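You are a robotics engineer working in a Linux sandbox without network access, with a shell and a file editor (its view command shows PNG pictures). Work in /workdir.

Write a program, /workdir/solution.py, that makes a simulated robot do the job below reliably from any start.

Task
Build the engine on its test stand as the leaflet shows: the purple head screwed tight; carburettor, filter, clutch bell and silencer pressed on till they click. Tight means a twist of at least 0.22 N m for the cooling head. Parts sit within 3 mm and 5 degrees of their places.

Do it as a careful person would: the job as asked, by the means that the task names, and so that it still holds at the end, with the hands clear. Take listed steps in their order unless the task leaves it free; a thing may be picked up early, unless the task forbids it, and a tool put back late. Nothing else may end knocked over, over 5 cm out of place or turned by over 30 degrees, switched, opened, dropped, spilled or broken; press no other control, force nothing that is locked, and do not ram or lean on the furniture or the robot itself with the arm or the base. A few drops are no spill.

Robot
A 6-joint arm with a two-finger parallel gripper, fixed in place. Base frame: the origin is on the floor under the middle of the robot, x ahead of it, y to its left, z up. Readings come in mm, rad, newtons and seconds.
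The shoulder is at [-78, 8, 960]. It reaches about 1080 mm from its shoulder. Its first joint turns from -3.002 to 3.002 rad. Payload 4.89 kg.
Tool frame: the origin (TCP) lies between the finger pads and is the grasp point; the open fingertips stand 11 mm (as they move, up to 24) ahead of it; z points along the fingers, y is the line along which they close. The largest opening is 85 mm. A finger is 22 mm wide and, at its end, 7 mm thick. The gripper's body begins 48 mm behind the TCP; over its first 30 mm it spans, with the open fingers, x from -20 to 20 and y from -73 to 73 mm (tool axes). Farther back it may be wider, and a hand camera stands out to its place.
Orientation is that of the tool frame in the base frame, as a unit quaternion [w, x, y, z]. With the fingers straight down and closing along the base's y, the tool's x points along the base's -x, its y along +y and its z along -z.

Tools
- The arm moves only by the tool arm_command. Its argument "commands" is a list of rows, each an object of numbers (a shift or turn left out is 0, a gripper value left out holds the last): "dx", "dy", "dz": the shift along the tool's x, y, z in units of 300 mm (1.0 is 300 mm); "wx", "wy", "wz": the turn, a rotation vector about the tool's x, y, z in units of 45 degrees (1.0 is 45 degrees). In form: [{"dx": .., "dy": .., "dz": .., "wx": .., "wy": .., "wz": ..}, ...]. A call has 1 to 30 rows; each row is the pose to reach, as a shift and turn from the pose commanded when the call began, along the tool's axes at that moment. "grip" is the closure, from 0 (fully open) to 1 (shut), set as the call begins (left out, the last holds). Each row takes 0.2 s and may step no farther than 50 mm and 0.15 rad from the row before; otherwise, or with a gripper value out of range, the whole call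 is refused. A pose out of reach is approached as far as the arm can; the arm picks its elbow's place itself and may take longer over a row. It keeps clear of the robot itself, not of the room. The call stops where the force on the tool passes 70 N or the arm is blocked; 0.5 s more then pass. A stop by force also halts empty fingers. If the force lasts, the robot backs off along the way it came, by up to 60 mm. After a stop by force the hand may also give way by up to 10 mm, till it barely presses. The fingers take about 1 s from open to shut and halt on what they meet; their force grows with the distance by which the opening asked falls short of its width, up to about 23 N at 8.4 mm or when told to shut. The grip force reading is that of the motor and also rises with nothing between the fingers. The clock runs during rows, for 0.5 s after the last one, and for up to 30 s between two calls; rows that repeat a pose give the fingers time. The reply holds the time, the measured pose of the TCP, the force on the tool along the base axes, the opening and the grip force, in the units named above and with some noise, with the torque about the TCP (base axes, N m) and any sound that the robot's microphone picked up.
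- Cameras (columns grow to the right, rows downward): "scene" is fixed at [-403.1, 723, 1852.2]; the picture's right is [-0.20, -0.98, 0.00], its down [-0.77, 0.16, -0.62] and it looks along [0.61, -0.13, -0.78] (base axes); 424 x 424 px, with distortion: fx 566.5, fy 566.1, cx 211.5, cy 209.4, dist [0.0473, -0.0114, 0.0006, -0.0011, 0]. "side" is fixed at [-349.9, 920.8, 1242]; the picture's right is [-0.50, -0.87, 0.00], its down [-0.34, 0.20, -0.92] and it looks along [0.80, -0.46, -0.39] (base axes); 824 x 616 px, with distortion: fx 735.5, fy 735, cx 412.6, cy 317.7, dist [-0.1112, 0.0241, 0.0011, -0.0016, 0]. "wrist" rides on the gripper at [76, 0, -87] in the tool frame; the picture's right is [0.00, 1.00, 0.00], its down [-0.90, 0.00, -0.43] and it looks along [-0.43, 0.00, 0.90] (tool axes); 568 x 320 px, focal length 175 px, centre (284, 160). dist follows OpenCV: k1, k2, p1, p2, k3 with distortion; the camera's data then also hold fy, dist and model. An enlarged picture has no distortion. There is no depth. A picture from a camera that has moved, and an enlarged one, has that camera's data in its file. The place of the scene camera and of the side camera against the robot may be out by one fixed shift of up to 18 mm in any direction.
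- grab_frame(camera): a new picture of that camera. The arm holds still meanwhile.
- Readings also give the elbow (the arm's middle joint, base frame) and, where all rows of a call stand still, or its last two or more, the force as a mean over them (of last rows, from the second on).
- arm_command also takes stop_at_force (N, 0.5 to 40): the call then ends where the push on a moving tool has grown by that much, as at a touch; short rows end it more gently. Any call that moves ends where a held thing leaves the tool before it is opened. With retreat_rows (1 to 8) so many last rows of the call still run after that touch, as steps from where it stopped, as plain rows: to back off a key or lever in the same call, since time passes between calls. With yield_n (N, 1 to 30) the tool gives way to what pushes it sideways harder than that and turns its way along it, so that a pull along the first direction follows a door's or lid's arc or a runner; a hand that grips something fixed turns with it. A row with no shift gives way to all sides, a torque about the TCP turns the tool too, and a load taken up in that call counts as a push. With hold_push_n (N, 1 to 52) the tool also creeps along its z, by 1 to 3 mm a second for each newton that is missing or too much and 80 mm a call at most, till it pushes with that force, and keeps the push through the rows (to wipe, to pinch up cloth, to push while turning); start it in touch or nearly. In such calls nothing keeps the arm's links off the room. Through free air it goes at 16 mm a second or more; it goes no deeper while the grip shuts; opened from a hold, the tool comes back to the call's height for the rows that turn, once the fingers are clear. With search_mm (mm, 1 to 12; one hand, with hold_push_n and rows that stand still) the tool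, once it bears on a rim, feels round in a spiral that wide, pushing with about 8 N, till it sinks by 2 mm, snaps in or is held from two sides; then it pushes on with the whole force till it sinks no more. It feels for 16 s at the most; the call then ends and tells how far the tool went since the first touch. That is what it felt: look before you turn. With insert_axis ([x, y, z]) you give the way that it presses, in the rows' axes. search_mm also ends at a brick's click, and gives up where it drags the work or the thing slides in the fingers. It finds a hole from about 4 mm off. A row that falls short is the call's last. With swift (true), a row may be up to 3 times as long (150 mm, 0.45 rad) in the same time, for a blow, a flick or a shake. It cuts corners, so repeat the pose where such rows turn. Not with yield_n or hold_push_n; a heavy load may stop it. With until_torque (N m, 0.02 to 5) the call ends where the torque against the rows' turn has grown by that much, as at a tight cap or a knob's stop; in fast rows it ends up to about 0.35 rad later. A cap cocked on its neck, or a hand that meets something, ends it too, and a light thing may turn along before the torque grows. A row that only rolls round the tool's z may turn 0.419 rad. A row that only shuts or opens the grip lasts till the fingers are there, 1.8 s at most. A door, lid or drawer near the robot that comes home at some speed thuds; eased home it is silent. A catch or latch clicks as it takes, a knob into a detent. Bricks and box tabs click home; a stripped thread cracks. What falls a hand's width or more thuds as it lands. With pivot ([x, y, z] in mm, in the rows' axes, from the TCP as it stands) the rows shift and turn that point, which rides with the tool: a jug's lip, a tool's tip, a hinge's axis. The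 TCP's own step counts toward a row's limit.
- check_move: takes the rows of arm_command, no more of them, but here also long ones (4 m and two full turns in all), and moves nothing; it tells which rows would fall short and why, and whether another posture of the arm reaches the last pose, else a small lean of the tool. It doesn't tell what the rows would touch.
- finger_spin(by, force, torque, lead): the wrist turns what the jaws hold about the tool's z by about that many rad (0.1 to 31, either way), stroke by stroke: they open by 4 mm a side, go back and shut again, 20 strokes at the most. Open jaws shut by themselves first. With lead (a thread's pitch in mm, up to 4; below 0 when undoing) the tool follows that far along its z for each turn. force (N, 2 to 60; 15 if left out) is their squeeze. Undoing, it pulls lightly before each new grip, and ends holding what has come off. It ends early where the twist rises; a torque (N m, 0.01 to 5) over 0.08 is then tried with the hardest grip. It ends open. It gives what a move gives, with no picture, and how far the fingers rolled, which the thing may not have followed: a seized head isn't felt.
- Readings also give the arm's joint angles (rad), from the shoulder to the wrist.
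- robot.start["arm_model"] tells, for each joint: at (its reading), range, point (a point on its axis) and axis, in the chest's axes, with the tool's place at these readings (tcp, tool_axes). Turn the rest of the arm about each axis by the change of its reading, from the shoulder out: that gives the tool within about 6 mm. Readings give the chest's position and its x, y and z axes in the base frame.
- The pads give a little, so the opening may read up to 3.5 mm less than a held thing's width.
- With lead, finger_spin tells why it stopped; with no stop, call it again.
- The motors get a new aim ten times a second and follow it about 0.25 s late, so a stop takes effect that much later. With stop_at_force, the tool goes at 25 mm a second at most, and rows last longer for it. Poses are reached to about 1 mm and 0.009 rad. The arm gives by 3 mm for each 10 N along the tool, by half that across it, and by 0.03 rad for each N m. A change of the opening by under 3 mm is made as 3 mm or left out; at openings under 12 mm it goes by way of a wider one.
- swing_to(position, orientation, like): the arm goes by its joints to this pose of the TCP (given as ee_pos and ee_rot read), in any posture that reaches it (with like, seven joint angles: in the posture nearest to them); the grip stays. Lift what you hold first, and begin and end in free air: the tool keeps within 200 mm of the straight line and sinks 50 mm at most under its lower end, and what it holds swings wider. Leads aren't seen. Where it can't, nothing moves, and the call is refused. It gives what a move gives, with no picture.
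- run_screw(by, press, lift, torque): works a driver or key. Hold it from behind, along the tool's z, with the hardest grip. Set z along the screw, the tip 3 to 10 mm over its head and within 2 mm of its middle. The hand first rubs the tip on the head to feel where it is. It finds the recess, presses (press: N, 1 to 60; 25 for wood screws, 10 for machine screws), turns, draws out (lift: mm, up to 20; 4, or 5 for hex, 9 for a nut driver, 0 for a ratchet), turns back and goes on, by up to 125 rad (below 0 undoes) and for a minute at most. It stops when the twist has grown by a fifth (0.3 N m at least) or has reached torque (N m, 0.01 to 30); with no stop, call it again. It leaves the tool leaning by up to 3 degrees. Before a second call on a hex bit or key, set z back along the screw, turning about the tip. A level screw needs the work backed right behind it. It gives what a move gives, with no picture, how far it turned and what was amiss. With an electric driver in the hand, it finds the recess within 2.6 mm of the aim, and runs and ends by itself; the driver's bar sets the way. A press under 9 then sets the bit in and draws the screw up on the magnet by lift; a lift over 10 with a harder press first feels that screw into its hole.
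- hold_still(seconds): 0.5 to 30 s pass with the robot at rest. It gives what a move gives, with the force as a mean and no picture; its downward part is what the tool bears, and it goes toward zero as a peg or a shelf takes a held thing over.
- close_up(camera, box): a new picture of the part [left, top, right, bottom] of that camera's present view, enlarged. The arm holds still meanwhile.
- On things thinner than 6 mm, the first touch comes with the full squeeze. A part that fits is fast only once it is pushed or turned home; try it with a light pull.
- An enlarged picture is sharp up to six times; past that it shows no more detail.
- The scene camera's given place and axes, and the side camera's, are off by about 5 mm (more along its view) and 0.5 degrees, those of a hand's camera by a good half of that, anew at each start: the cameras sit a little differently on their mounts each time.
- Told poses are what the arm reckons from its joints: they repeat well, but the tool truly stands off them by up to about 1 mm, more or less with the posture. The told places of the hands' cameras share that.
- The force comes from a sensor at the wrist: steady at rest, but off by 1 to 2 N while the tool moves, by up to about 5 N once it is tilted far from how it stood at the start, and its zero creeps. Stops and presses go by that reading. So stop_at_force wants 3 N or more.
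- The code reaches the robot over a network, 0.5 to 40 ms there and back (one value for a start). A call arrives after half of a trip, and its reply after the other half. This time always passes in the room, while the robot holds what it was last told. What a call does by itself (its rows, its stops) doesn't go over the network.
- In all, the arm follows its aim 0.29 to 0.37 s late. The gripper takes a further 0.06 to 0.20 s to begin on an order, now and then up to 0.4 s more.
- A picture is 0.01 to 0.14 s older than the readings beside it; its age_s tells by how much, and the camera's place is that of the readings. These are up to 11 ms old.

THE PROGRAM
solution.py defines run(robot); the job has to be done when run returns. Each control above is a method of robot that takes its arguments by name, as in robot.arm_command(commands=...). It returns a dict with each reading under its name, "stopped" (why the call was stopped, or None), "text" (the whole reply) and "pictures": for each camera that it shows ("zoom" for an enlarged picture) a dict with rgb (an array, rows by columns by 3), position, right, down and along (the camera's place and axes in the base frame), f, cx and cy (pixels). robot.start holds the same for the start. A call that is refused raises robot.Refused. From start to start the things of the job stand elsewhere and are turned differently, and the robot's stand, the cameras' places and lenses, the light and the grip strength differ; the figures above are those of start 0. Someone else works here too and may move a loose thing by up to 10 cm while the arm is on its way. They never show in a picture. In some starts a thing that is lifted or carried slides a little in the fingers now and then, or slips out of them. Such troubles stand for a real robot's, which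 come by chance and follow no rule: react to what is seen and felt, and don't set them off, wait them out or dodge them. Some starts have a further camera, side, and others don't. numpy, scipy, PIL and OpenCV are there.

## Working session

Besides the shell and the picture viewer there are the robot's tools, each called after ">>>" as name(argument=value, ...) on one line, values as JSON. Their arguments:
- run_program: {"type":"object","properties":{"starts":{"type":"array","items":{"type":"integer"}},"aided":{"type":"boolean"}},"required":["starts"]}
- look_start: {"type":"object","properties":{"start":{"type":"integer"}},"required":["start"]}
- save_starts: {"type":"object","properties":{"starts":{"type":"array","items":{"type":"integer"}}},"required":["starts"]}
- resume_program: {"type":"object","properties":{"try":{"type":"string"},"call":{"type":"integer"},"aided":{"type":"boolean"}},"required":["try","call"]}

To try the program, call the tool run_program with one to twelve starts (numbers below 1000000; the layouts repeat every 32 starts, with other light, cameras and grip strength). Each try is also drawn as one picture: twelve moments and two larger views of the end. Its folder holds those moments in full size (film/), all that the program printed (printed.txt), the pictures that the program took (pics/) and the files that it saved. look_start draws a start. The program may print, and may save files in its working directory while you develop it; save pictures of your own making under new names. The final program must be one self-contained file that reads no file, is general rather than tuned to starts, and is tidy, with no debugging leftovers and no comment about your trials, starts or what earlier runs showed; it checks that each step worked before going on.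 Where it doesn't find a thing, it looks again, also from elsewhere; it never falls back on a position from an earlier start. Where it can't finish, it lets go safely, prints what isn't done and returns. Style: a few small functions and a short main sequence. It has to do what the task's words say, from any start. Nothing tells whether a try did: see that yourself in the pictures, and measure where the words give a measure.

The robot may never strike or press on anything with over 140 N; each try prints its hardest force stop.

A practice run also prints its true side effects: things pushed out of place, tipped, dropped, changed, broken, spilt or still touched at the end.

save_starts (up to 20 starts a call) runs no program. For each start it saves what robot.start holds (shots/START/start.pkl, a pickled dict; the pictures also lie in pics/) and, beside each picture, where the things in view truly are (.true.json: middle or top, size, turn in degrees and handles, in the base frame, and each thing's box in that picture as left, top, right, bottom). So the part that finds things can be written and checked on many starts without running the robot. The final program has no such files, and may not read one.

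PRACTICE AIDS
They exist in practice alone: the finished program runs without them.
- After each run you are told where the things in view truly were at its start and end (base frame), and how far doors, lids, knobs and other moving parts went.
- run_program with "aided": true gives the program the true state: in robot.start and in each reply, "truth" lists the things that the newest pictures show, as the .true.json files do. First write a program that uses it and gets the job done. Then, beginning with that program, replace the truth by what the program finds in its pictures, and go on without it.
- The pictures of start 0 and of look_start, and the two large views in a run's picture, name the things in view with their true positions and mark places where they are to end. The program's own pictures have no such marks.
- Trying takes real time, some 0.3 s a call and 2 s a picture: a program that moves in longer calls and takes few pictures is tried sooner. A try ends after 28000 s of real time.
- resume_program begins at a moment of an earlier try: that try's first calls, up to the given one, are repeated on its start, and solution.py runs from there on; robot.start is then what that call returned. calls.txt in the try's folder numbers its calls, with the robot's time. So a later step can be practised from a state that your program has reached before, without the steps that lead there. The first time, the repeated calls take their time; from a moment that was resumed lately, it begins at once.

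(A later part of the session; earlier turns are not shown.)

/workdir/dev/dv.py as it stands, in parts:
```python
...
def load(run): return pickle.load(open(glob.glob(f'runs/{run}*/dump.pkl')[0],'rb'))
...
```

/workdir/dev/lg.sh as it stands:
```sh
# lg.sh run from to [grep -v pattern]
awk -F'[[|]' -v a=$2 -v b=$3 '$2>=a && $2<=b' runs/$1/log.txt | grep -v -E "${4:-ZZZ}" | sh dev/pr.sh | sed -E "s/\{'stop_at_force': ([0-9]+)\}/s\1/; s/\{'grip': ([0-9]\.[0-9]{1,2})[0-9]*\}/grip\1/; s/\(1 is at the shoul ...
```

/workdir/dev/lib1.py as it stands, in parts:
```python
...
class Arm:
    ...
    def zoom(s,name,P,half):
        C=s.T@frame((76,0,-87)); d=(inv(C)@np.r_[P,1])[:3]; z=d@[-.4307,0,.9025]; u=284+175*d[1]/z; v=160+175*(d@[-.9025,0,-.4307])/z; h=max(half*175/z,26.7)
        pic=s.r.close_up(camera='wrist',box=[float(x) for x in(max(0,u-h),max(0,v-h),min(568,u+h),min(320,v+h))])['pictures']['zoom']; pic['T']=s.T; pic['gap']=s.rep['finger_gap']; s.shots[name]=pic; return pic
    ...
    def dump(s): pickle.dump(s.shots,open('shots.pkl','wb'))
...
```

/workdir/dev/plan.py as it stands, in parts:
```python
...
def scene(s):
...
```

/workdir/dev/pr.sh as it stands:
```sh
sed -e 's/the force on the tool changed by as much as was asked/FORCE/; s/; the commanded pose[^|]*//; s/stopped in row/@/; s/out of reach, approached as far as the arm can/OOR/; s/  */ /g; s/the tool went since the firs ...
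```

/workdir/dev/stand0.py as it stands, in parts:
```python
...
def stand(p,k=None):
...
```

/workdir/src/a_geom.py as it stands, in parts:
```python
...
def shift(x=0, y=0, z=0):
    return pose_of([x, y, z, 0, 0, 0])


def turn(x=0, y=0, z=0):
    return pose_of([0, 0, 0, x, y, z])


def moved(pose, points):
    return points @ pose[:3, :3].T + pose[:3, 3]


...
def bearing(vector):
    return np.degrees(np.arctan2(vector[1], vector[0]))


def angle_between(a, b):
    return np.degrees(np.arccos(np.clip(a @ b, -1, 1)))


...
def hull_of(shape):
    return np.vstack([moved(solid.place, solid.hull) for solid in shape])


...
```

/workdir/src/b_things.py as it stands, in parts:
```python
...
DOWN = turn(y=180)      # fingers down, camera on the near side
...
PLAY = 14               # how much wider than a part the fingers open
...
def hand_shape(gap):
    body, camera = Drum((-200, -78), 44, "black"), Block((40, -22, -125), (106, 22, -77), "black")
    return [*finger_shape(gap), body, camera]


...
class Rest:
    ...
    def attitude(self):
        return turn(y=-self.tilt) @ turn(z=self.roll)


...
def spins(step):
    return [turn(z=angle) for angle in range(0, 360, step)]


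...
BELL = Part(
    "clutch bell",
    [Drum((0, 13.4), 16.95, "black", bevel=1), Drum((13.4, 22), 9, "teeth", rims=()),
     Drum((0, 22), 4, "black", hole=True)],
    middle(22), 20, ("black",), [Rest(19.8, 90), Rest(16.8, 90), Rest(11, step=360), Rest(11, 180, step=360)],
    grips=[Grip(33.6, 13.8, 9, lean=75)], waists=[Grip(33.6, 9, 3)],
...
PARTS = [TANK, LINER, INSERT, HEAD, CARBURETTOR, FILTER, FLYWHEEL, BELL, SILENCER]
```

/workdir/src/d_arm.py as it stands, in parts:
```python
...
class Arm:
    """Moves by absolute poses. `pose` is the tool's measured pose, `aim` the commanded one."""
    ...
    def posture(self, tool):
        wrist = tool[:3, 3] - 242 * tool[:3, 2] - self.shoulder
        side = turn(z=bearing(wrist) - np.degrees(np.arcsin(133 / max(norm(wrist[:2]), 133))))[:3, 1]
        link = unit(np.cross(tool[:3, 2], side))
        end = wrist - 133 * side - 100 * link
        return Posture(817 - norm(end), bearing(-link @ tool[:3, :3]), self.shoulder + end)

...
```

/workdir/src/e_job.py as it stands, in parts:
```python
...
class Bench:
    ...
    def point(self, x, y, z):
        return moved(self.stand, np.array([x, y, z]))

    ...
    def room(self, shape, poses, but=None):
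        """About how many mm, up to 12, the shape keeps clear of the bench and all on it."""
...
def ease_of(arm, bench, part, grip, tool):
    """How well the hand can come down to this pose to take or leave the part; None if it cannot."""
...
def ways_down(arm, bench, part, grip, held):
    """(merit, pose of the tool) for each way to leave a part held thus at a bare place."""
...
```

View /workdir/runs/016_start43/film.png

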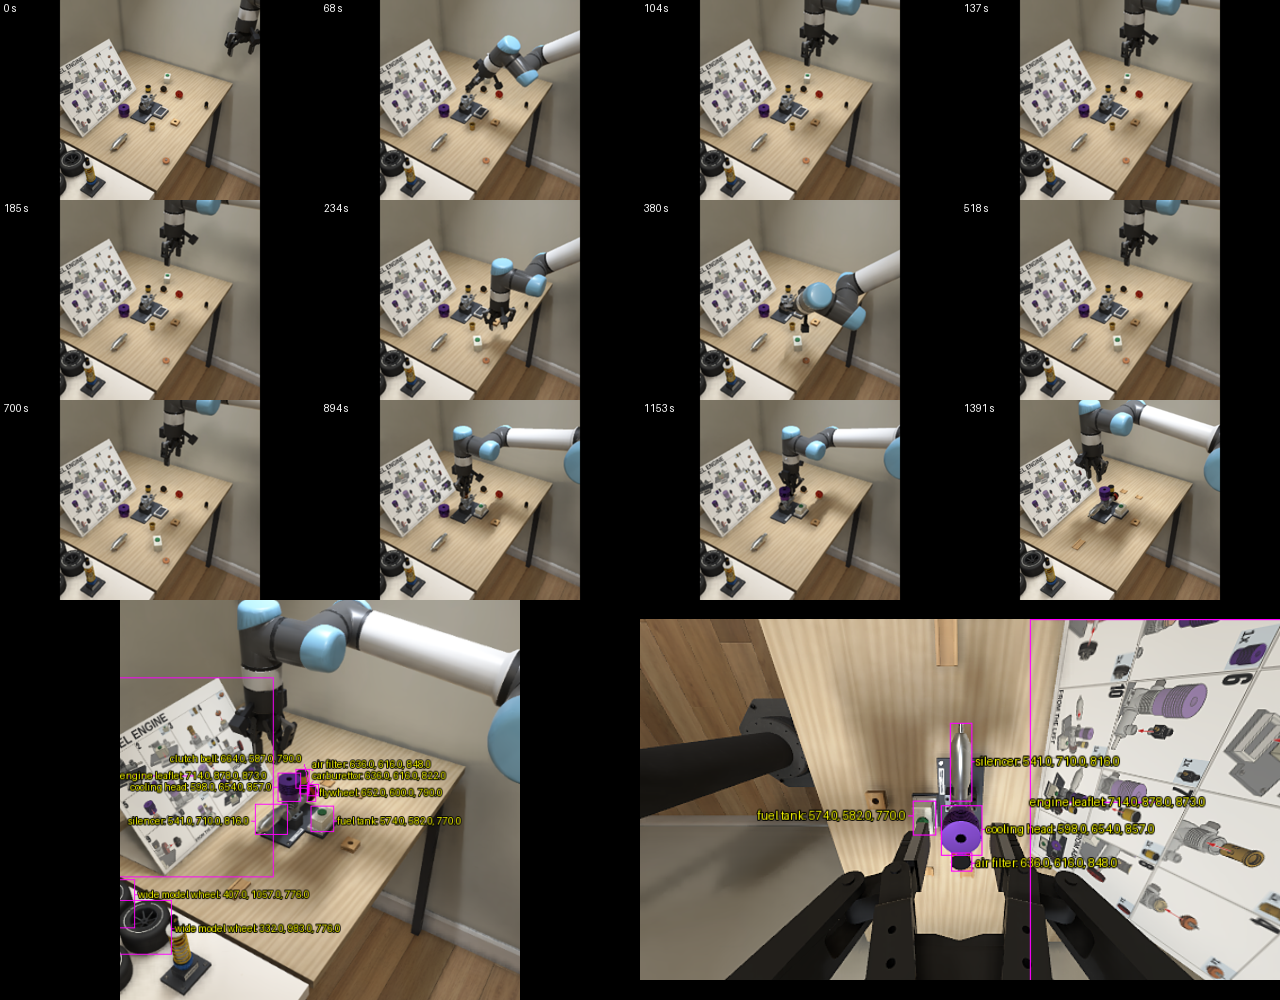

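```bash
cd /workdir && cp solution.py solution_safe1.py && grep -E "SAY|DROP|MOVED|PICK|SEATED| IN " runs/015_start16/log.txt | cut -c1-150 | head -130
```

```text
[40|138] PICK fuel tank gap 33.9 post (275 -50) fit spin 90 lean 0 roll -0
[41|140] DROP fuel tank (-222 -36 60)
[44|144] SAY The fuel tank: it slipped out of the fingers.
[73|417] PICK fuel tank gap 56.0 post (276 40) fit spin 0 lean 0 roll 0
[85|446]  IN fuel tank True (-0.7 -0.6 -0.4 0.1 -0.1 0.0)
[91|451]  SEATED fuel tank True (-0.1 -0.0 -1.2 0.3 -0.3 -0.0) 0.56 true (-0.1 -0.3 0.7)
[99|471] PICK cylinder liner gap 28.3 post (112 5) fit spin 0 lean 0 roll -0
[100|474] DROP cylinder liner (-175 231 100)
[103|478] SAY The cylinder liner: it slipped out of the fingers.
[126|557] PICK cylinder liner gap 22.8 post (120 -73) other spin 0 lean 140 roll -0
[140|600] PICK cylinder liner gap 28.3 post (431 44) other spin 0 lean 45 roll 0
[153|633] MOVED cylinder liner (470 555 755) (417 502 755)
[154|634] SAY The cylinder liner: the fingers did not close on it.
[177|709] PICK cylinder liner gap 28.7 post (312 3) fit spin 0 lean 0 roll 0
[181|716] DROP cylinder liner (0 0 130)
[184|720] SAY The cylinder liner: it slipped out of the fingers.
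[207|795] PICK cylinder liner gap 29.0 post (8 40) other spin 0 lean -35 roll 0
[222|830] PICK cylinder liner gap 28.7 post (267 3) fit spin 0 lean 0 roll 0
[230|844]  IN cylinder liner True (0.4 -0.2 2.2 0.1 -0.3 0.2)
[234|847]  SEATED cylinder liner True (0.1 -0.1 0.5 0.2 0.0 0.0) 0.88 true (0.7 -0.4 0.8)
[242|864] PICK glow plug insert gap 28.7 post (71 -42) fit spin 0 lean 0 roll 0
[245|870] DROP glow plug insert (-0 0 128)
[248|874] SAY The glow plug insert: it slipped out of the fingers.
[249|875] MOVED glow plug insert (495 764 854) (495 764 909)
[250|877] MOVED glow plug insert (495 764 909) (418 657 1039)
[252|880] MOVED glow plug insert (418 657 1039) (426 641 751)
[273|944] PICK glow plug insert gap 28.7 post (188 -5) fit spin 0 lean 0 roll -0
[276|948] DROP glow plug insert (-97 -29 137)
[279|952] SAY The glow plug insert: it slipped out of the fingers.
[303|1014] SAY The glow plug insert: the hand did not get where it was sent.
[309|1035] SAY The glow plug insert: the hand did not get where it was sent.
[315|1057] SAY The glow plug insert: the hand did not get where it was sent.
[323|1083] PICK glow plug insert gap 28.7 post (221 86) fit spin 0 lean 0 roll 0
[333|1100]  IN glow plug insert True (-0.5 -0.1 1.8 -0.1 -0.0 -0.1)
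[337|1103]  SEATED glow plug insert True (-0.1 -0.1 1.1 0.1 -0.2 -0.0) 0.80 true (0.0 0.3 0.6)
[345|1121] PICK cooling head gap 52.1 post (194 -3) fit spin 0 lean 0 roll 0
[346|1124] SAY The cooling head: it slipped out of the fingers.
[347|1125] MOVED cooling head (327 707 767) (287 705 766)
[348|1127] MOVED cooling head (287 705 766) (279 704 766)
[367|1186] PICK cooling head gap 51.4 post (343 32) other spin 0 lean 45 roll 0
[382|1223] PICK cooling head gap 51.1 post (235 3) fit spin 0 lean 0 roll 0
[390|1238]  IN cooling head True (0.1 -0.2 4.2 0.2 -0.1 0.2)
[396|1360]  SEATED cooling head True (-0.0 -0.1 0.2 0.2 -0.2 -0.0) 0.83 true (0.0 0.3 0.6)
[404|1382] PICK carburettor gap 13.6 post (44 23) fit spin 0 lean 0 roll 0
[412|1399]  IN carburettor True (-0.1 0.2 4.7 0.3 0.2 0.2)
[420|1407]  SEATED carburettor True (-0.0 -0.1 0.1 0.0 -0.4 0.3) 0.84 true (-0.1 -0.7 1.2)
[428|1428] PICK air filter gap 29.7 post (9 3) fit spin 0 lean 0 roll -0
[430|1433] DROP air filter (30 -94 135)
[433|1438] SAY The air filter: it slipped out of the fingers.
[451|1527] PICK air filter gap 29.7 post (35 65) other spin 0 lean 175 roll -4
[465|1570] PICK air filter gap 29.7 post (58 -18) other spin 0 lean -135 roll -0
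[479|1625] PICK air filter gap 29.7 post (15 26) other spin 0 lean -50 roll 0
[494|1661] PICK air filter gap 29.7 post (215 12) fit spin 0 lean 0 roll -0
[502|1679]  IN air filter True (0.0 -0.2 1.3 -0.2 0.1 -0.1)
[510|1687]  SEATED air filter True (0.0 -0.0 0.1 0.0 0.1 0.0) 0.75 true (-0.1 -0.7 0.8)
[519|1713] PICK flywheel gap 39.2 post (151 -91) fit spin 0 lean 65 roll -0
[527|1732]  IN flywheel True (-0.2 -0.3 0.2 -0.1 0.1 -0.2)
[531|1735]  SEATED flywheel True (0.0 -0.1 0.6 0.1 -0.1 0.0) 0.86 true (0.7 -0.7 -0.2)
[539|1754] PICK clutch bell gap 33.6 post (74 97) fit spin 0 lean 75 roll 0
[540|1756] DROP clutch bell (15 -201 78)
[543|1761] SAY The clutch bell: it slipped out of the fingers.
[561|1821] PICK clutch bell gap 34.3 post (60 -26) other spin 0 lean 0 roll 0
[573|1860] SAY The clutch bell: it is no longer where it was seen.
[592|1945] PICK clutch bell gap 34.3 post (231 -1) other spin 0 lean 0 roll -0
[606|1985] PICK clutch bell gap 33.9 post (93 -2) other spin 0 lean 0 roll -0
[620|2029] PICK clutch bell gap 33.9 post (143 1) other spin 0 lean 0 roll -0
[634|2069] PICK clutch bell gap 33.9 post (117 2) other spin 0 lean 0 roll -0
[648|2110] PICK clutch bell gap 33.9 post (122 2) other spin 0 lean 0 roll 0
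[648|2110] SAY The clutch bell: it cannot be brought into a fit grip.
[662|2151] PICK clutch bell gap 33.9 post (170 0) other spin 0 lean 0 roll -0
[676|2192] PICK clutch bell gap 33.9 post (134 -1) other spin 0 lean 0 roll -0
[695|2269] PICK clutch bell gap 34.3 post (108 -0) other spin 0 lean 0 roll -0
[697|2271] DROP clutch bell (-130 170 87)
[700|2275] SAY The clutch bell: it slipped out of the fingers.
[718|2339] PICK clutch bell gap 33.9 post (108 25) other spin 0 lean 0 roll 0
[730|2375] SAY The clutch bell: it is no longer where it was seen.
[747|2425] PICK clutch bell gap 33.6 post (231 -1) other spin 0 lean 0 roll -0
[761|2473] PICK clutch bell gap 34.3 post (144 1) other spin 0 lean 0 roll 0
[775|2518] PICK clutch bell gap 33.9 post (93 -2) other spin 0 lean 0 roll -0
[787|2556] SAY The clutch bell: it is no longer where it was seen.
[804|2601] PICK clutch bell gap 33.9 post (122 2) other spin 0 lean 0 roll 0
[816|2638] SAY The clutch bell: it is no longer where it was seen.
[833|2686] PICK clutch bell gap 33.9 post (231 -1) other spin 0 lean 0 roll -0
[847|2728] PICK clutch bell gap 33.6 post (93 -2) other spin 0 lean 0 roll 0
[866|2805] PICK clutch bell gap 34.3 post (144 1) other spin 0 lean 0 roll -0
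[885|2883] PICK clutch bell gap 33.6 post (170 0) other spin 0 lean 0 roll 0
[899|2923] PICK clutch bell gap 34.3 post (119 2) other spin 0 lean 0 roll 0
[899|2923] SAY The clutch bell: it cannot be brought into a fit grip.
[913|2964] PICK clutch bell gap 33.9 post (133 -1) other spin 0 lean 0 roll -0
[927|3005] PICK clutch bell gap 33.9 post (108 -0) other spin 0 lean 0 roll -0
[939|3044] SAY The clutch bell: it is no longer where it was seen.
[957|3112] PICK clutch bell gap 33.9 post (122 2) other spin 0 lean 0 roll -0
[958|3113] SAY The clutch bell: it slipped out of the fingers.
[959|3115] MOVED clutch bell (301 767 751) (295 766 751)
[975|3159] PICK clutch bell gap 33.6 post (126 -23) other spin 0 lean 0 roll -0
[989|3204] PICK clutch bell gap 34.3 post (231 -1) other spin 0 lean 0 roll 0
[992|3208] SAY The clutch bell: it slipped out of the fingers.
[1010|3266] PICK clutch bell gap 33.9 post (216 2) other spin 0 lean 0 roll -0
[1022|3304] SAY The clutch bell: it is no longer where it was seen.
[1022|3304] SAY GAVE UP the clutch bell could not be fitted
[1031|3330] PICK silencer gap 28.0 post (23 -112) fit spin 0 lean 90 roll 10
[1040|3346]  IN silencer True (-0.7 0.0 4.3 -0.5 -0.2 -0.2)
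[1049|3356]  SEATED silencer True (0.1 0.1 -0.9 -0.1 0.2 -0.0) 0.72 true (0.9 0.0 0.2)
```

```bash
cd /workdir && N=60 sh dev/lg.sh 015_start16 555 622 "^\S+    \. " ; cat dev/feas.py
```

```text
[559|1811] detect2 clutch bell 0.72 (19.5 -160.3 11.0) ax (0.00 -0.00 1.00) yaw 90.0 true (0.6 -0.2 0.7)
[561|1821] PICK clutch bell gap 34.3 post (60 -26) other spin 0 lean 0 roll 0
[566|1835] ! arm 22 s4 (279.1 660.8 769.2) F (-0.3 -1.5 1.5) g 33.6 36.7 @ 17: FORCE
[573|1860] SAY The clutch bell: it is no longer where it was seen.
[579|1867] detect1 silencer 0.60 (-19.6 231.9 16.7) ax (-0.71 0.71 0.00) yaw 45.1 true (-0.3 0.1 1.0)
[580|1867] detect2 clutch bell 0.70 (-219.9 80.1 11.0) ax (0.00 -0.00 1.00) yaw 90.0 true (-0.1 0.1 0.7)
[590|1937] detect2 clutch bell 0.83 (-220.1 79.7 11.0) ax (-0.00 -0.00 1.00) yaw 89.9 true (-0.2 0.5 0.7)
[592|1945] PICK clutch bell gap 34.3 post (231 -1) other spin 0 lean 0 roll -0
[597|1957] ! arm 22 s4 (258.0 809.6 768.7) F (-0.5 -1.1 1.5) g 34.3 37.1 @ 16: FORCE
[604|1978] detect2 clutch bell 0.81 (-129.7 199.9 11.0) ax (-0.00 0.00 1.00) yaw 90.0 true (-0.2 0.6 0.7)
[606|1985] PICK clutch bell gap 33.9 post (93 -2) other spin 0 lean 0 roll -0
[611|1997] ! arm 22 s4 (216.3 767.1 768.9) F (-0.3 -1.5 1.9) g 33.9 37.3 @ 17: FORCE
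[618|2020] detect2 clutch bell 0.86 (-189.4 199.6 11.0) ax (-0.00 -0.00 1.00) yaw 89.9 true (-0.1 0.0 0.7)
[620|2029] PICK clutch bell gap 33.9 post (143 1) other spin 0 lean 0 roll -0
# can every rest of every part be brought to a fit grip?
from plan import *
class R: start=pickle.load(open('shots/1/start.pkl','rb'))
arm=Arm(R);rng=np.random.default_rng(int(sys.argv[1]))
def settle(P,pose):
    return pose
for P in PARTS:
  for ri,rest in enumerate(P.rests):
    res=[];t=time.time()
    for trial in range(int(sys.argv[2])):
        s=int(rng.integers(32));b,T=scene(s);b.bare=[b.point(-190,-100,0)]
        b.loose={k:v for k,v in b.loose.items() if PARTS.index(k)>PARTS.index(P) and norm((v[:3,3]-b.bare[0])[:2])>70}
        b.fitted=PARTS[:PARTS.index(P)]
        while True:
            x,y=rng.uniform(-150,130),rng.uniform(-200,160)
            if sys.argv[3]=='free': x,y=-190,-100
            z=8 if -42<x<42 and -90<y<70 else 0
            pose=b.stand@shift(x,y,z+rest.height)@turn(z=rng.uniform(0,360))@rest.attitude@shift(*-P.centre)
            if b.room(P.shape,[shift(z=2.5)@pose]): break
        b.loose[P]=pose;o=''
        try:
            for i in range(5):
                g,tool=choose_grip(arm,b,P)
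                if g in P.grips: o+='F%d'%P.grips.index(g);break
                o+='p' if g.askew else 'o'
                m,down=max(ways_down(arm,b,P,g,inv(g.pose)),key=first)
                pose=down@inv(g.pose);pose=shift(z=740-moved(pose,hull_of(P.shape))[:,2].min())@pose;b.loose[P]=pose
        except Trouble: o+='X'
        if 'F' not in o: o+='(%d %d r%d)'%(x,y,norm(b.point(x,y,0)[:2]-[60,0]))
        res.append(o)
    print(P.name[-8:],rest.tilt,*res,'%.0fs'%(time.time()-t),flush=True)
```

```bash
cd /workdir && export OMP_NUM_THREADS=1 && head -30 dev/plan.py && sed -i 's/^for P in PARTS:/for P in [p for p in PARTS if len(sys.argv)<5 or p.name[-4:] in sys.argv[4:]]:/' dev/feas.py && timeout 500 python3 dev/feas.py 1 4 free bell heel
```

```text
from dv import *
import time
def truth(s):
    T={}
    for f in glob.glob(f'shots/{s}/pics/*.true.json'):
        j=json.load(open(f));j=j if isinstance(j,list) else j.get('things',j)
        for t in j: T[t['name']]=t
    return T
def scene(s):
    T=truth(s);c=lambda n:np.array(T[n].get('centre',T[n].get('middle')))
    yaw=45 if abs(wrapped(bearing(c('clutch bell')-c('flywheel'))-45))<20 else 0
    b=Bench();b.stand=shift(*c('flywheel')[:2],740)@turn(z=yaw)@shift(80,195);b.bare=[b.point(-190,-100,0)]
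    for P in PARTS:
        if P.name not in T: continue
        a=[v for k,v in T[P.name].items() if 'turn' in k or 'yaw' in k][0]
        z={TANK:a+90,CARBURETTOR:a,FLYWHEEL:yaw+90,BELL:yaw+90,SILENCER:yaw-90}.get(P,0)
        b.loose[P]=shift(*c(P.name))@turn(z=z)@P.rests[0].attitude@shift(*-P.centre)
    return b,T
if __name__=='__main__':
  class R: start=pickle.load(open('shots/1/start.pkl','rb'))
  arm=Arm(R)
  for s in range(32):
    b,T=scene(s);out=[]
    if 'engine leaflet' in T and s<9: print(T['engine leaflet'])
    for P in PARTS:
        if P not in b.loose: out.append('no '+P.name);continue
        at=moved(inv(b.stand)@b.loose[P],P.centre)[:2].round();t=time.time()
        try:
            g,tool=choose_grip(arm,b,P);room=b.room(hand_shape(g.width+PLAY),[tool],P)
            if g not in P.grips or room<8 or abs(tool[2,1])>.01 or abs(arm.posture(tool)[1])>125: out.append(f"{P.name[-5:]}{at} w{g.width} l{g.lean} p{np.round(arm.posture(tool)[:2])} r{np.degrees(tool[2,1]):.0f} room{room} {time.time()-t:.0f}s")
flywheel 90 F0 F0 F0 F0 0s
flywheel 90 F0 F0 F0 F0 0s
flywheel 0 oF0 oF0 oF0 oF0 103s
tch bell 90 F0 F0 F0 F0 0s
tch bell 90 oF0 F0 F0 F0 2s
tch bell 0 ooooo(-190 -100 r653) ooooo(-190 -100 r686) ooooo(-190 -100 r653) ooooo(-190 -100 r686) 144s
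tch bell 180 oF0 oF0 oF0 oF0 39s
```

```bash
cd /workdir && export OMP_NUM_THREADS=1 && cat > dev/t1.py <<'E'
from plan import *
class R: start=pickle.load(open('shots/1/start.pkl','rb'))
arm=Arm(R)
b,T=scene(16);P=BELL;b.loose={};b.fitted=PARTS[:7]
rest=P.rests[2]
pose=b.stand@shift(-190,-100,rest.height)@rest.attitude@shift(*-P.centre);b.loose[P]=pose
for g in P.other_grips:
    if abs(g.lean)>65: continue
    e=[ease_of(arm,b,P,g,pose@t@g.pose) for t in P.twins];e=[x for x in e if x is not None]
    print(g.lean,round(max(e),1) if e else None,[round(m,1) for m,_ in ways_down(arm,b,P,g,inv(g.pose))])
E
python3 dev/t1.py
```

```text
-65 None [-60, np.float64(10.8), np.float64(-9.2)]
-60 None [-60, np.float64(10.4), np.float64(-9.6)]
-55 None [-60, np.float64(9.9), np.float64(-10.1)]
-50 None [-60, np.float64(9.5), np.float64(-10.5)]
-45 None [-60, np.float64(5.0), np.float64(-15.0)]
-40 None [-60]
-35 10.5 [-60, np.float64(-30.4), np.float64(-30.4)]
-30 11.0 [-60, np.float64(-29.9), np.float64(-29.9)]
-25 11.5 [-60, np.float64(-29.4), np.float64(-29.4)]
-20 12.0 [-60, np.float64(-28.9), np.float64(-28.9)]
-15 12.5 [-60, np.float64(-28.4), np.float64(-28.4)]
-10 13.0 [-60, np.float64(-27.9), np.float64(-27.9)]
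-5 13.5 [-60, np.float64(-27.4), np.float64(-27.4)]
0 14.0 [-60, np.float64(-26.8), np.float64(-26.8)]
5 13.5 [-60, np.float64(-27.3), np.float64(-27.3)]
10 13.0 [-60, np.float64(-27.8), np.float64(-27.8)]
15 12.5 [-60, np.float64(-28.2), np.float64(-28.2)]
20 12.0 [-60, np.float64(-28.7), np.float64(-28.7)]
25 11.5 [-60, np.float64(-29.2), np.float64(-29.2)]
30 11.0 [-60, np.float64(-29.6), np.float64(-29.6)]
35 10.5 [-60, np.float64(-30.1), np.float64(-30.1)]
40 None [-60, np.float64(8.1)]
45 None [-60, np.float64(8.6), np.float64(-11.4)]
50 None [-60, np.float64(9.1), np.float64(-10.9)]
55 None [-60, np.float64(9.6), np.float64(-10.4)]
60 None [-60, np.float64(10.1), np.float64(-9.9)]
65 None [-60, np.float64(10.6), np.float64(-9.4)]
```

```bash
cd /workdir && export OMP_NUM_THREADS=1 && cat > dev/t1.py <<'E'
from plan import *
class R: start=pickle.load(open('shots/1/start.pkl','rb'))
arm=Arm(R)
b,T=scene(16);P=BELL;b.loose={};b.fitted=PARTS[:7]
for xy in ((-190,-100),(-220,80),(-160,200)):
  b.bare=[b.point(*xy,0)]
  for g in P.other_grips:
    if abs(g.lean) not in (30,35,45): continue
    for twin in spins(180):
        rest=P.rests[1]
        tool=shift(z=rest.height)@rest.attitude@twin@shift(*-P.centre)@g.pose
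        tool=shift(*b.bare[0])@turn(z=bearing(b.bare[0])+120-bearing(tool[:,1]))@tool
        tilt=angle_between(tool[:3,2],DOWN[:3,2])
        if tilt>90: continue
        sp,tw,fa=arm.posture(shift(z=45)@tool)
        pts=moved(tool,hull_of(hand_shape(g.width+PLAY)))
        print(xy,g.lean,round(tilt),round(sp),round(tw),moved(inv(b.stand),fa).round(),'low',(pts[:,2].min()-740).round(),moved(inv(tool),pts[pts[:,2].argmin()]).round(),b.room(hand_shape(g.width+PLAY),[tool],P))
E
python3 dev/t1.py
```

```text
(-190, -100) -45 45 63 22 [-101. -131.  313.] low 8.0 [-11.  24.  21.] 8
(-190, -100) -35 55 24 17 [ -62. -112.  290.] low 7.0 [-11.  24.  21.] 0
(-190, -100) -30 60 6 15 [ -44. -104.  277.] low 7.0 [-11.  24.  21.] 0
(-190, -100) 30 60 421 35 [-475. -343.  122.] low -26.0 [106. -22. -77.] 0
(-190, -100) 35 55 422 37 [-468. -337.  147.] low -14.0 [106. -22. -77.] 0
(-190, -100) 45 45 411 40 [-448. -322.  193.] low 8.0 [11. 24. 21.] 12
(-220, 80) -45 45 32 21 [-125.   73.  313.] low 8.0 [-11.  24.  21.] 12
(-220, 80) -35 55 -7 17 [-92. 101. 291.] low 7.0 [-11.  24.  21.] 12
(-220, 80) -30 60 -25 15 [-77. 114. 277.] low 7.0 [-11.  24.  21.] 12
(-220, 80) 30 60 389 33 [-426. -231.  120.] low -26.0 [106. -22. -77.] 0
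(-220, 80) 35 55 390 35 [-422. -222.  145.] low -14.0 [106. -22. -77.] 0
(-220, 80) 45 45 380 38 [-407. -203.  192.] low 8.0 [11. 24. 21.] 12
(-160, 200) -45 45 -79 21 [-64. 203. 313.] low 8.0 [-11.  24.  21.] 12
(-160, 200) -35 55 -118 17 [-35. 235. 290.] low 7.0 [-11.  24.  21.] 12
(-160, 200) -30 60 -136 15 [-21. 249. 277.] low 7.0 [-11.  24.  21.] 12
(-160, 200) 30 60 274 29 [-318. -134.  117.] low -26.0 [106. -22. -77.] 0
(-160, 200) 35 55 274 31 [-316. -125.  142.] low -14.0 [106. -22. -77.] 0
(-160, 200) 45 45 264 35 [-305. -104.  189.] low 8.0 [11. 24. 21.] 12
```

```bash
cd /workdir && N=60 sh dev/lg.sh 015_start13 535 580 "detect1"
```

```text
[536|3392] . arm 1 (414.8 583.5 1069.8) F (1.3 0.5 -1.0) g 85.3 0.1 
[537|3394] . arm 7 (336.1 746.7 1020.4) F (1.1 1.0 -0.9) g 85.3 0.1 
[538|3395] . arm 3 (336.3 746.5 1020.2) F (1.0 0.9 -1.3) g 85.3 0.2 
[539|3396] . arm 1 grip0.0 (336.3 746.5 1020.2) F (1.2 0.9 -1.2) g 85.3 0.1 
[543|3396] detect2 flywheel 0.27 (-273.8 65.4 16.8) ax (-0.66 -0.66 0.37) yaw 135.2 true (24.6 -444.5 -750.6)
[545|3408] . arm 1 (336.3 746.5 1020.2) F (1.0 0.9 -1.2) g 85.3 0.1 
[546|3411] . arm 13 (563.4 520.6 1020.0) F (0.6 0.7 -0.6) g 85.3 0.0 
[547|3412] . arm 3 (563.4 520.8 1019.5) F (0.4 0.6 -0.3) g 85.3 0.0 
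[548|3413] . arm 1 grip0.0 (563.4 520.8 1019.5) F (0.5 0.7 -0.2) g 85.3 0.1 
[554|3421] . arm 1 (563.4 520.8 1019.5) F (0.6 0.3 -0.4) g 85.3 0.0 
[555|3423] . arm 9 (336.4 534.2 1019.7) F (1.5 0.3 -0.9) g 85.3 0.1 
[556|3425] . arm 3 (336.9 534.4 1020.0) F (1.9 0.4 -1.1) g 85.3 0.1 
[557|3425] . arm 1 grip0.0 (336.9 534.4 1020.1) F (1.6 0.6 -1.2) g 85.3 0.1 
[562|3487] . arm 1 (336.9 534.4 1020.1) F (2.0 0.8 -1.3) g 85.3 0.0 
[563|3490] . arm 9 (553.6 717.4 999.4) F (1.3 -0.2 -0.3) g 85.3 0.0 
[564|3491] . arm 3 (553.6 717.4 999.6) F (1.2 -0.2 -0.6) g 85.3 0.0 
[565|3492] . arm 1 grip0.0 (553.6 717.4 999.5) F (1.3 0.2 -0.9) g 85.3 0.0 
[569|3494] . arm 1 grip0.37 (553.6 717.4 999.5) F (1.3 0.4 -1.5) g 53.3 0.0 
[570|3495] . arm 1 (553.6 717.4 999.5) F (1.4 0.2 -1.4) g 53.3 0.1 
[571|3498] . arm 11 (250.9 541.6 930.7) F (1.3 0.7 -0.8) g 53.3 0.0 
[572|3504] . arm 5 s10 (251.3 541.6 815.4) F (0.9 0.8 -0.4) g 53.3 0.0 
[573|3504] SAY The flywheel: it is no longer where it was seen.
[574|3506] . arm 4 (250.8 541.1 940.1) F (1.0 0.3 -1.9) g 53.3 0.1 
[575|3508] . arm 7 (415.0 584.1 1069.0) F (0.8 0.9 -1.1) g 53.3 0.0 
[576|3509] . arm 3 (414.9 584.0 1069.2) F (0.7 0.8 -0.5) g 53.3 0.0 
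[577|3510] . arm 1 grip0.0 (414.9 584.0 1069.2) F (0.7 0.7 -1.0) g 85.3 0.0 
```

```bash
cd /workdir && N=50 sh dev/lg.sh 015_start13 480 535 "detect1|^\S+    \. "; grep -E "SAY|DROP|MOVED|PICK" runs/015_start13/log.txt | grep -E "filter" | cut -c1-150 | head -20;  grep -E "SAY|DROP|MOVED|PICK" runs/015_start26/log.txt | grep -E "filter" | cut -c1-150 | head -20
```

```text
[506|3118] detect2 air filter 0.42 (8.0 -29.9 19.0) ax (0.67 0.64 0.39) yaw -51.1 true (-484.7 -287.1 -743.8)
[508|3118] detect2 air filter 0.40 (6.9 -37.8 17.1) ax (0.57 0.72 0.39) yaw -38.7 true (-489.5 -280.7 -741.9)
[509|3118] detect2 air filter 0.29 (29.4 -18.8 23.8) ax (-0.01 0.44 -0.90) yaw 0.2 true (-491.9 -310.1 -748.6)
[511|3118] detect2 air filter 0.33 (27.4 84.9 22.2) ax (0.13 -0.54 0.83) yaw -162.7 true (-417.0 -381.8 -747.0)
[511|3118] SAY The air filter: the hand cannot get at it.
[511|3118] SAY GAVE UP the air filter could not be fitted
[519|3349] HOLD0 flywheel (-0.5 0.1 0.1 -0.0 0.2 -0.0) 0.84 gap 39.3 true (-0.3 -0.6 -0.6)
[519|3349] PICK flywheel gap 39.3 post (209 -87) fit spin 0 lean 65 roll 0
[521|3352] DROP flywheel (-73 -190 97)
[522|3354] ! arm 1 grip0.49 (570.6 508.8 849.8) F (1.6 1.4 -1.1) g 43.7 0.1 heard: thud
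[523|3355] ! arm 2 (570.6 508.9 849.9) F (1.3 1.4 -1.8) g 43.7 0.0 heard: thud
[524|3356] SAY The flywheel: it slipped out of the fingers.
[337|1213] PICK air filter gap 29.6 post (211 0) fit spin 0 lean 0 roll 0
[338|1216] DROP air filter (-148 129 90)
[341|1220] SAY The air filter: it slipped out of the fingers.
[360|1282] PICK air filter gap 29.6 post (306 -6) other spin 0 lean 145 roll 0
[363|1287] DROP air filter (-183 104 97)
[366|1291] SAY The air filter: it slipped out of the fingers.
[379|1298] SAY The air filter: the hand cannot get at it.
[428|1969] SAY The air filter: the hand cannot get at it.
[457|2476] SAY The air filter: the hand cannot get at it.
[511|3118] SAY The air filter: the hand cannot get at it.
[511|3118] SAY GAVE UP the air filter could not be fitted
[392|1245] PICK air filter gap 29.5 post (82 -23) other spin 0 lean -5 roll -0
[394|1248] DROP air filter (-69 -204 86)
[397|1252] SAY The air filter: it slipped out of the fingers.
[414|1301] PICK air filter gap 28.3 post (73 28) other spin 0 lean 90 roll -15
[428|1338] PICK air filter gap 29.5 post (360 41) other spin 0 lean 55 roll 0
[443|1372] PICK air filter gap 29.3 post (269 8) fit spin 0 lean 0 roll -0
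[445|1376] SAY The air filter: it slipped out of the fingers.
[446|1377] MOVED air filter (239 405 208) (-243 389 39)
[447|1379] MOVED air filter (-243 389 39) (-393 521 15)
[497|1934] SAY The air filter: the hand cannot get at it.
[570|3480] SAY The air filter: the hand cannot get at it.
[623|4076] SAY The air filter: the hand cannot get at it.
[643|4391] SAY The air filter: the hand cannot get at it.
[643|4391] SAY GAVE UP the air filter could not be fitted
```

```bash
cd /workdir && N=50 sh dev/lg.sh 015_start16 280 326 "detect1|grip0.0"; grep -E "leant|blocked|OOR" runs/015_*/log.txt | cut -c1-200 | head
```

```text
[280|953] . arm 2 (443.0 670.8 939.7) F (-0.5 -1.7 0.8) g 0.0 26.4 
[281|955] . arm 4 (413.6 653.2 1069.5) F (-0.4 -1.5 0.7) g 0.0 26.5 
[282|956] . arm 3 (413.5 653.2 1069.7) F (-0.5 -1.6 0.1) g 0.0 26.7 
[283|958] . arm 1 grip0.0 (413.5 653.2 1069.7) F (-0.2 -1.8 0.1) g 85.0 0.0 
[289|958] detect2 glow plug insert 0.53 (-160.2 -47.4 10.5) ax (-0.00 -0.00 1.00) yaw 90.0 true (-0.4 0.0 1.2)
[298|996] . arm 1 grip0.49 (413.5 653.2 1069.7) F (-0.5 -1.6 0.4) g 42.7 0.1 
[299|997] . arm 1 (413.5 653.2 1069.7) F (-0.2 -1.5 0.3) g 42.7 0.1 
[300|999] . arm 5 (411.4 612.6 929.9) F (-0.4 -1.5 0.9) g 42.7 0.1 
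[301|1005] . arm 5 s10 (412.0 613.0 812.6) F (-0.4 -1.5 1.5) g 42.7 0.1 
[302|1005] detect2 glow plug insert 0.58 (-160.0 -47.1 10.5) ax (0.00 0.00 1.00) yaw 90.0 true (-0.4 -0.3 1.2)
[303|1014] ! arm 13 s6 (411.9 612.7 775.4) F (-0.1 -1.5 2.0) g 42.7 0.1 @ 13: FORCE
[303|1014] SAY The glow plug insert: NOTGET.
[304|1016] . arm 1 grip0.49 (411.8 612.7 775.5) F (-0.3 -1.4 1.3) g 42.7 0.1 
[305|1017] . arm 4 (411.9 613.1 929.2) F (-0.4 -1.9 0.9) g 42.7 0.1 
[306|1018] . arm 4 (411.9 613.2 929.3) F (-0.1 -1.7 0.5) g 42.7 0.0 
[307|1024] . arm 5 s10 (412.1 613.5 812.2) F (0.0 -1.8 1.4) g 42.7 0.0 
[308|1024] detect2 glow plug insert 0.52 (-160.2 -47.1 10.5) ax (-0.00 0.00 1.00) yaw 90.0 true (-0.2 -0.2 1.2)
[309|1035] ! arm 13 s6 (411.9 613.2 775.3) F (-0.5 -1.0 2.0) g 42.7 0.3 @ 12: FORCE
[309|1035] SAY The glow plug insert: NOTGET.
[310|1036] . arm 1 grip0.49 (411.9 613.2 775.4) F (-0.8 -1.1 1.2) g 42.7 0.0 
[311|1037] . arm 4 (411.6 613.0 929.4) F (-0.3 -1.4 0.8) g 42.7 0.0 
[312|1040] . arm 8 (411.5 612.9 929.8) F (-0.2 -1.5 0.7) g 42.7 0.0 
[313|1046] . arm 5 s10 (411.9 613.4 812.4) F (-0.3 -1.6 1.1) g 42.7 0.0 
[314|1046] detect2 glow plug insert 0.60 (-160.0 -48.0 10.5) ax (0.00 0.00 1.00) yaw 90.0 true (-1.0 0.4 1.2)
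[315|1057] ! arm 13 s6 (412.4 613.2 775.6) F (0.3 -1.9 2.7) g 42.7 0.1 @ 13: FORCE
[315|1057] SAY The glow plug insert: NOTGET.
[316|1058] . arm 1 grip0.49 (412.3 613.5 775.7) F (0.5 -1.5 2.8) g 42.7 0.1 
[317|1060] . arm 4 (412.0 613.4 929.5) F (-0.7 -1.5 0.5) g 42.7 0.1 
[318|1065] . arm 21 (413.0 613.4 929.7) F (-0.8 -1.2 0.4) g 42.7 0.1 
[319|1071] . arm 5 s10 (412.5 612.2 812.2) F (-0.1 -1.3 0.4) g 42.7 0.0 
[320|1071] detect2 glow plug insert 0.46 (-161.0 -47.0 10.5) ax (-0.00 0.00 1.00) yaw 90.0 true (0.4 0.3 1.2)
[321|1082] . arm 13 s6 (410.8 613.1 767.2) F (-0.4 -1.6 0.6) g 42.7 0.0 
[322|1083] . arm 1 grip1.0 (410.8 613.1 767.2) F (-0.2 -1.6 0.7) g 28.7 37.1 
[323|1083] HOLD0 glow plug insert (-0.3 0.0 0.4 0.0 -3.0 0.0) 0.69 gap 28.7 true (0.8 -0.8 -1.2)
[323|1083] PICK glow plug insert gap 28.7 post (221 86) fit spin 0 lean 0 roll 0
[324|1085] . arm 3 s15 (410.8 613.1 778.6) F (-0.3 -1.6 0.6) g 28.7 36.5 
[325|1086] . arm 3 (410.8 613.1 894.2) F (-0.5 -1.9 0.4) g 28.7 37.0 
[326|1090] . arm 18 (491.3 760.3 894.4) F (-0.4 -1.9 1.2) g 28.7 36.6 
```

```bash
cd /workdir && ls runs/015_start16/film | head -20; cat runs/015_start16/printed.txt | head -5; grep -E "FORCE|heard" runs/015_start16/log.txt | sh dev/pr.sh | cut -c1-140 | awk -F'[[|]' '$2>90' | head -60
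```

```text
00_0s.png
01_91s.png
02_138s.png
03_326s.png
04_499s.png
05_801s.png
06_1115s.png
07_1631s.png
08_1926s.png
09_2369s.png
10_2787s.png
11_3362s.png
[44] The fuel tank: it slipped out of the fingers.
[103] The cylinder liner: it slipped out of the fingers.
[154] The cylinder liner: the fingers did not close on it.
[184] The cylinder liner: it slipped out of the fingers.
[248] The glow plug insert: it slipped out of the fingers.
[252|880] ! arm 1 {'grip': 0.0} (413.9 653.3 1069.9) F (0.0 -2.0 0.1) g 84.7 0.0 heard: thud
[277|949] ! arm 1 {'grip': 0.6152941176470588} (442.8 670.6 894.3) F (-0.2 -1.9 1.1) g 32.5 0.0 heard: thud
[413|1401] ! arm 8 {'hold_push_n': 20} (529.9 721.4 854.5) F (-4.7 -5.9 18.5) g 13.6 36.5 heard: snap
[431|1435] ! arm 1 {'grip': 0.6035294117647059} (578.9 715.0 894.4) F (0.0 -1.6 0.8) g 33.9 0.1 heard: thud
[503|1681] ! arm 8 {'hold_push_n': 20} (528.7 722.4 870.8) F (-2.2 -3.3 18.4) g 29.0 36.6 heard: snap
[992|3208] ! arm 6 (257.8 682.2 849.4) F (1.9 -1.2 0.9) g 0.0 1.4 heard: thud|@ 6: the held thing left the tool
[1041|3348] ! arm 8 {'hold_push_n': 20} (439.8 811.3 832.2) F (-10.3 17.0 0.9) g 28.0 36.6 heard: snap
```

```bash
cd /workdir && export OMP_NUM_THREADS=1 && python3 - <<'E'
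import pickle,cv2,numpy as np,sys
sys.path.insert(0,'dev');sys.path.insert(0,'.')
D=pickle.load(open('runs/015_start16/dump.pkl','rb'))
import glob
fs=sorted(glob.glob('runs/015_start16/pics/*.png'));print(len(fs),fs[:3],fs[-3:])
print([(d['n'],d['part']) for d in D if d['kind']=='seated'])
E
grep -E "sight" runs/015_start16/log.txt | head -30
```

```text
285 ['runs/015_start16/pics/000_scene.png', 'runs/015_start16/pics/000_side.png', 'runs/015_start16/pics/000_wrist.png'] ['runs/015_start16/pics/971_zoom.png', 'runs/015_start16/pics/985_zoom.png', 'runs/015_start16/pics/999_zoom.png']
[(91, 'fuel tank'), (234, 'cylinder liner'), (337, 'glow plug insert'), (396, 'cooling head'), (420, 'carburettor'), (510, 'air filter'), (531, 'flywheel'), (1049, 'silencer')]
[79|425]   sight (-0.0 0.0 0.0) 0.79
[90|451]   sight (0.1 0.1 -0.0) 0.80
[228|836]   sight (0.3 0.1 -0.1) 0.82
[233|847]   sight (0.4 -0.0 -0.0) 0.83
[329|1092]   sight (0.3 0.1 -0.1) 0.77
[336|1103]   sight (0.2 -0.1 -0.1) 0.78
[388|1231]   sight (0.2 0.1 -0.2) 0.79
[395|1360]   sight (-0.1 -0.0 0.0) 0.80
[409|1389]   sight (0.1 -0.1 -0.1) 0.79
[419|1407]   sight (0.2 -0.0 0.0) 0.81
[500|1669]   sight (0.0 0.2 -0.1) 0.80
[509|1687]   sight (0.2 0.0 0.0) 0.86
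[525|1722]   sight (0.2 -0.3 0.0) 0.84
[530|1735]   sight (0.0 -0.2 0.2) 0.92
[1036|3335]   sight (-0.0 0.5 -0.1) 0.63
[1048|3356]   sight (0.1 0.0 -0.2) 0.90
```

```bash
cd /workdir && export OMP_NUM_THREADS=1 && python3 - <<'E'
import cv2,numpy as np
ims=[]
for n in (90,233,329,419,530,1048):
    im=cv2.imread(f'runs/015_start16/pics/{n:03d}_zoom.png');im=cv2.resize(im,(568,320));cv2.putText(im,str(n),(5,20),0,.7,(0,0,255),2);ims.append(im)
cv2.imwrite('v/m.png',np.vstack([np.hstack(ims[i:i+2]) for i in (0,2,4)]))
E
```

```text
[ WARN:0@0.016] global loadsave.cpp:275 findDecoder imread_('runs/015_start16/pics/090_zoom.png'): can't open/read file: check file path/integrity
Traceback (most recent call last):
  File "<stdin>", line 4, in <module>
cv2.error: OpenCV(4.12.0) /io/opencv/modules/imgproc/src/resize.cpp:4208: error: (-215:Assertion failed) !ssize.empty() in function 'resize'
```

View /workdir/v/m.png

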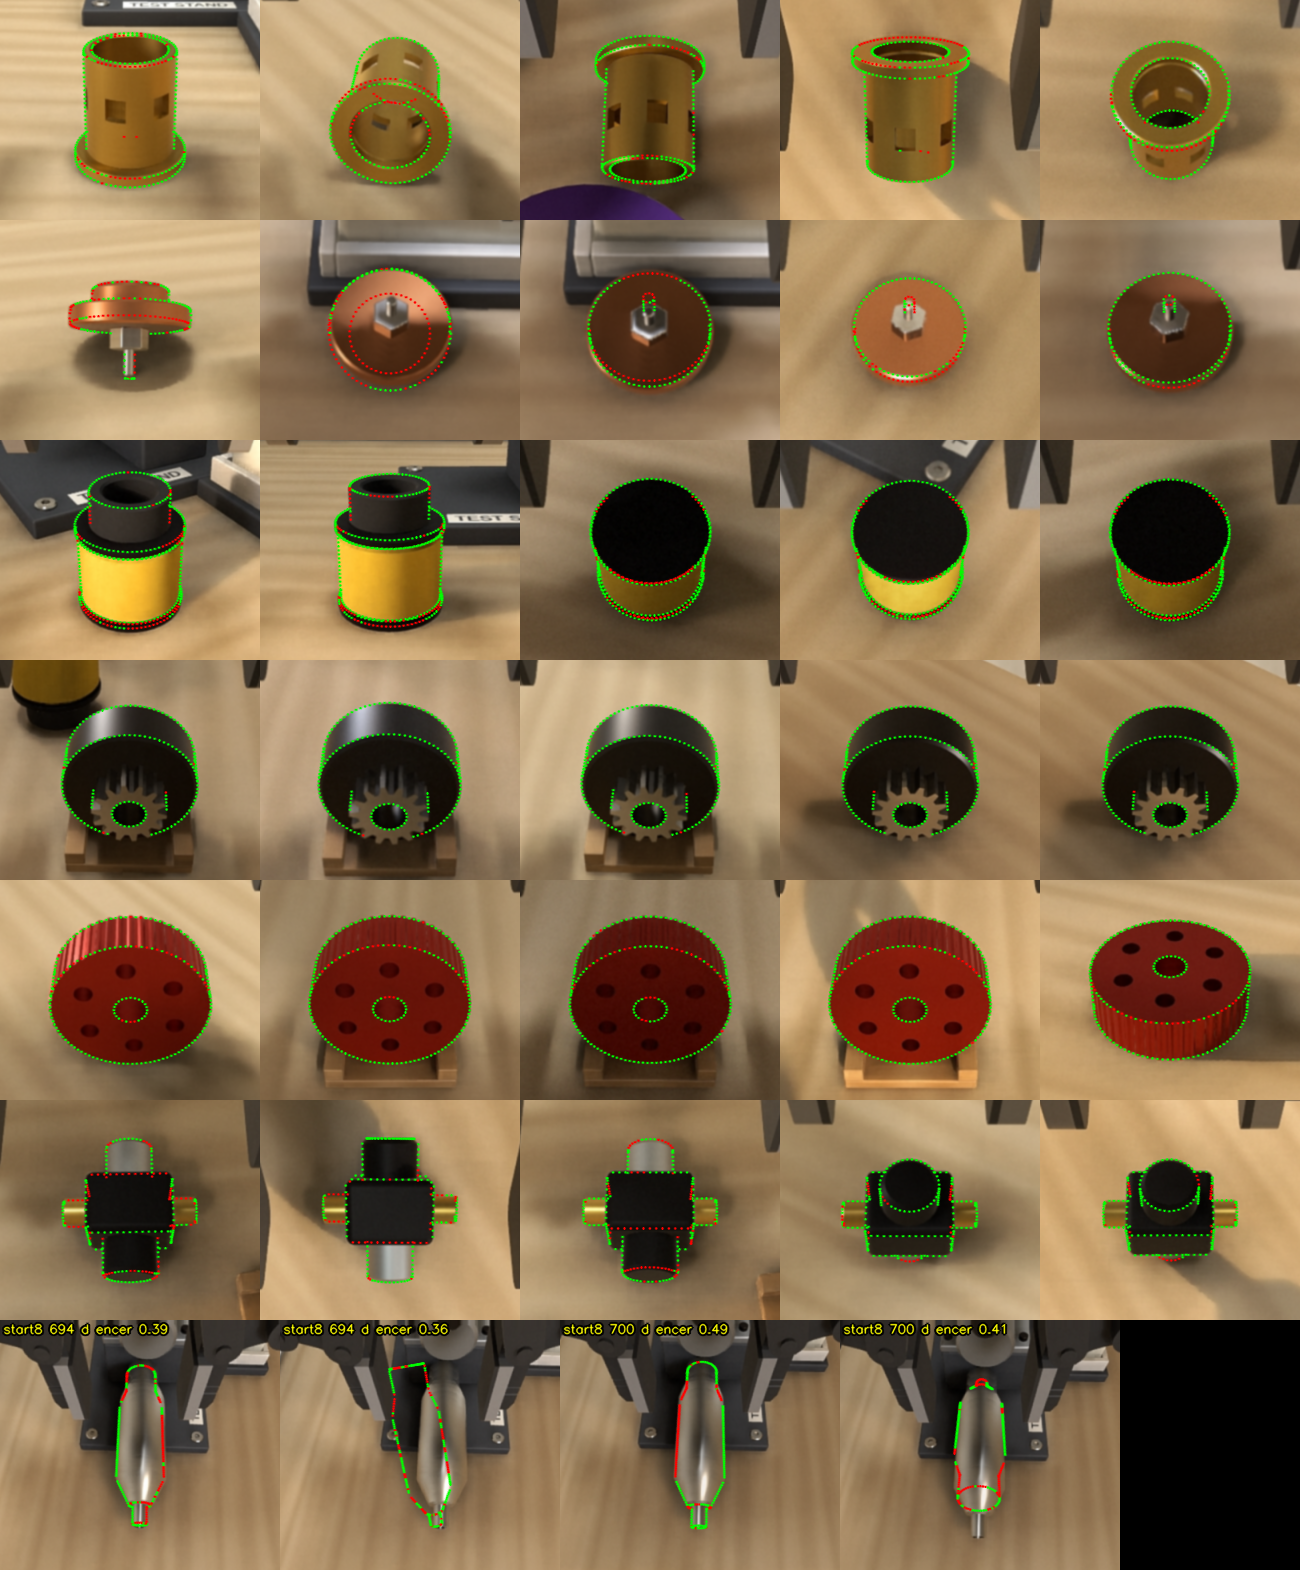

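```bash
cd /workdir && export OMP_NUM_THREADS=1 && python3 - <<'E'
import cv2,numpy as np,glob,os
ims=[]
fs={int(os.path.basename(f).split('_')[0]):f for f in glob.glob('runs/015_start16/pics/*zoom.png')}
print([k for k in sorted(fs) if 75<k<100])
for n in (90,233,329,419,530,1048):
    k=min(fs,key=lambda k:abs(k-n-0.9))
    im=cv2.imread(fs[k]);im=cv2.resize(im,(568,320));cv2.putText(im,str(k),(5,20),0,.7,(0,0,255),2);ims.append(im)
cv2.imwrite('v/t.png',np.vstack([np.hstack(ims[i:i+2]) for i in (0,2,4)]))
E
```

```text
[76, 78, 80, 81, 88, 94, 98]
```

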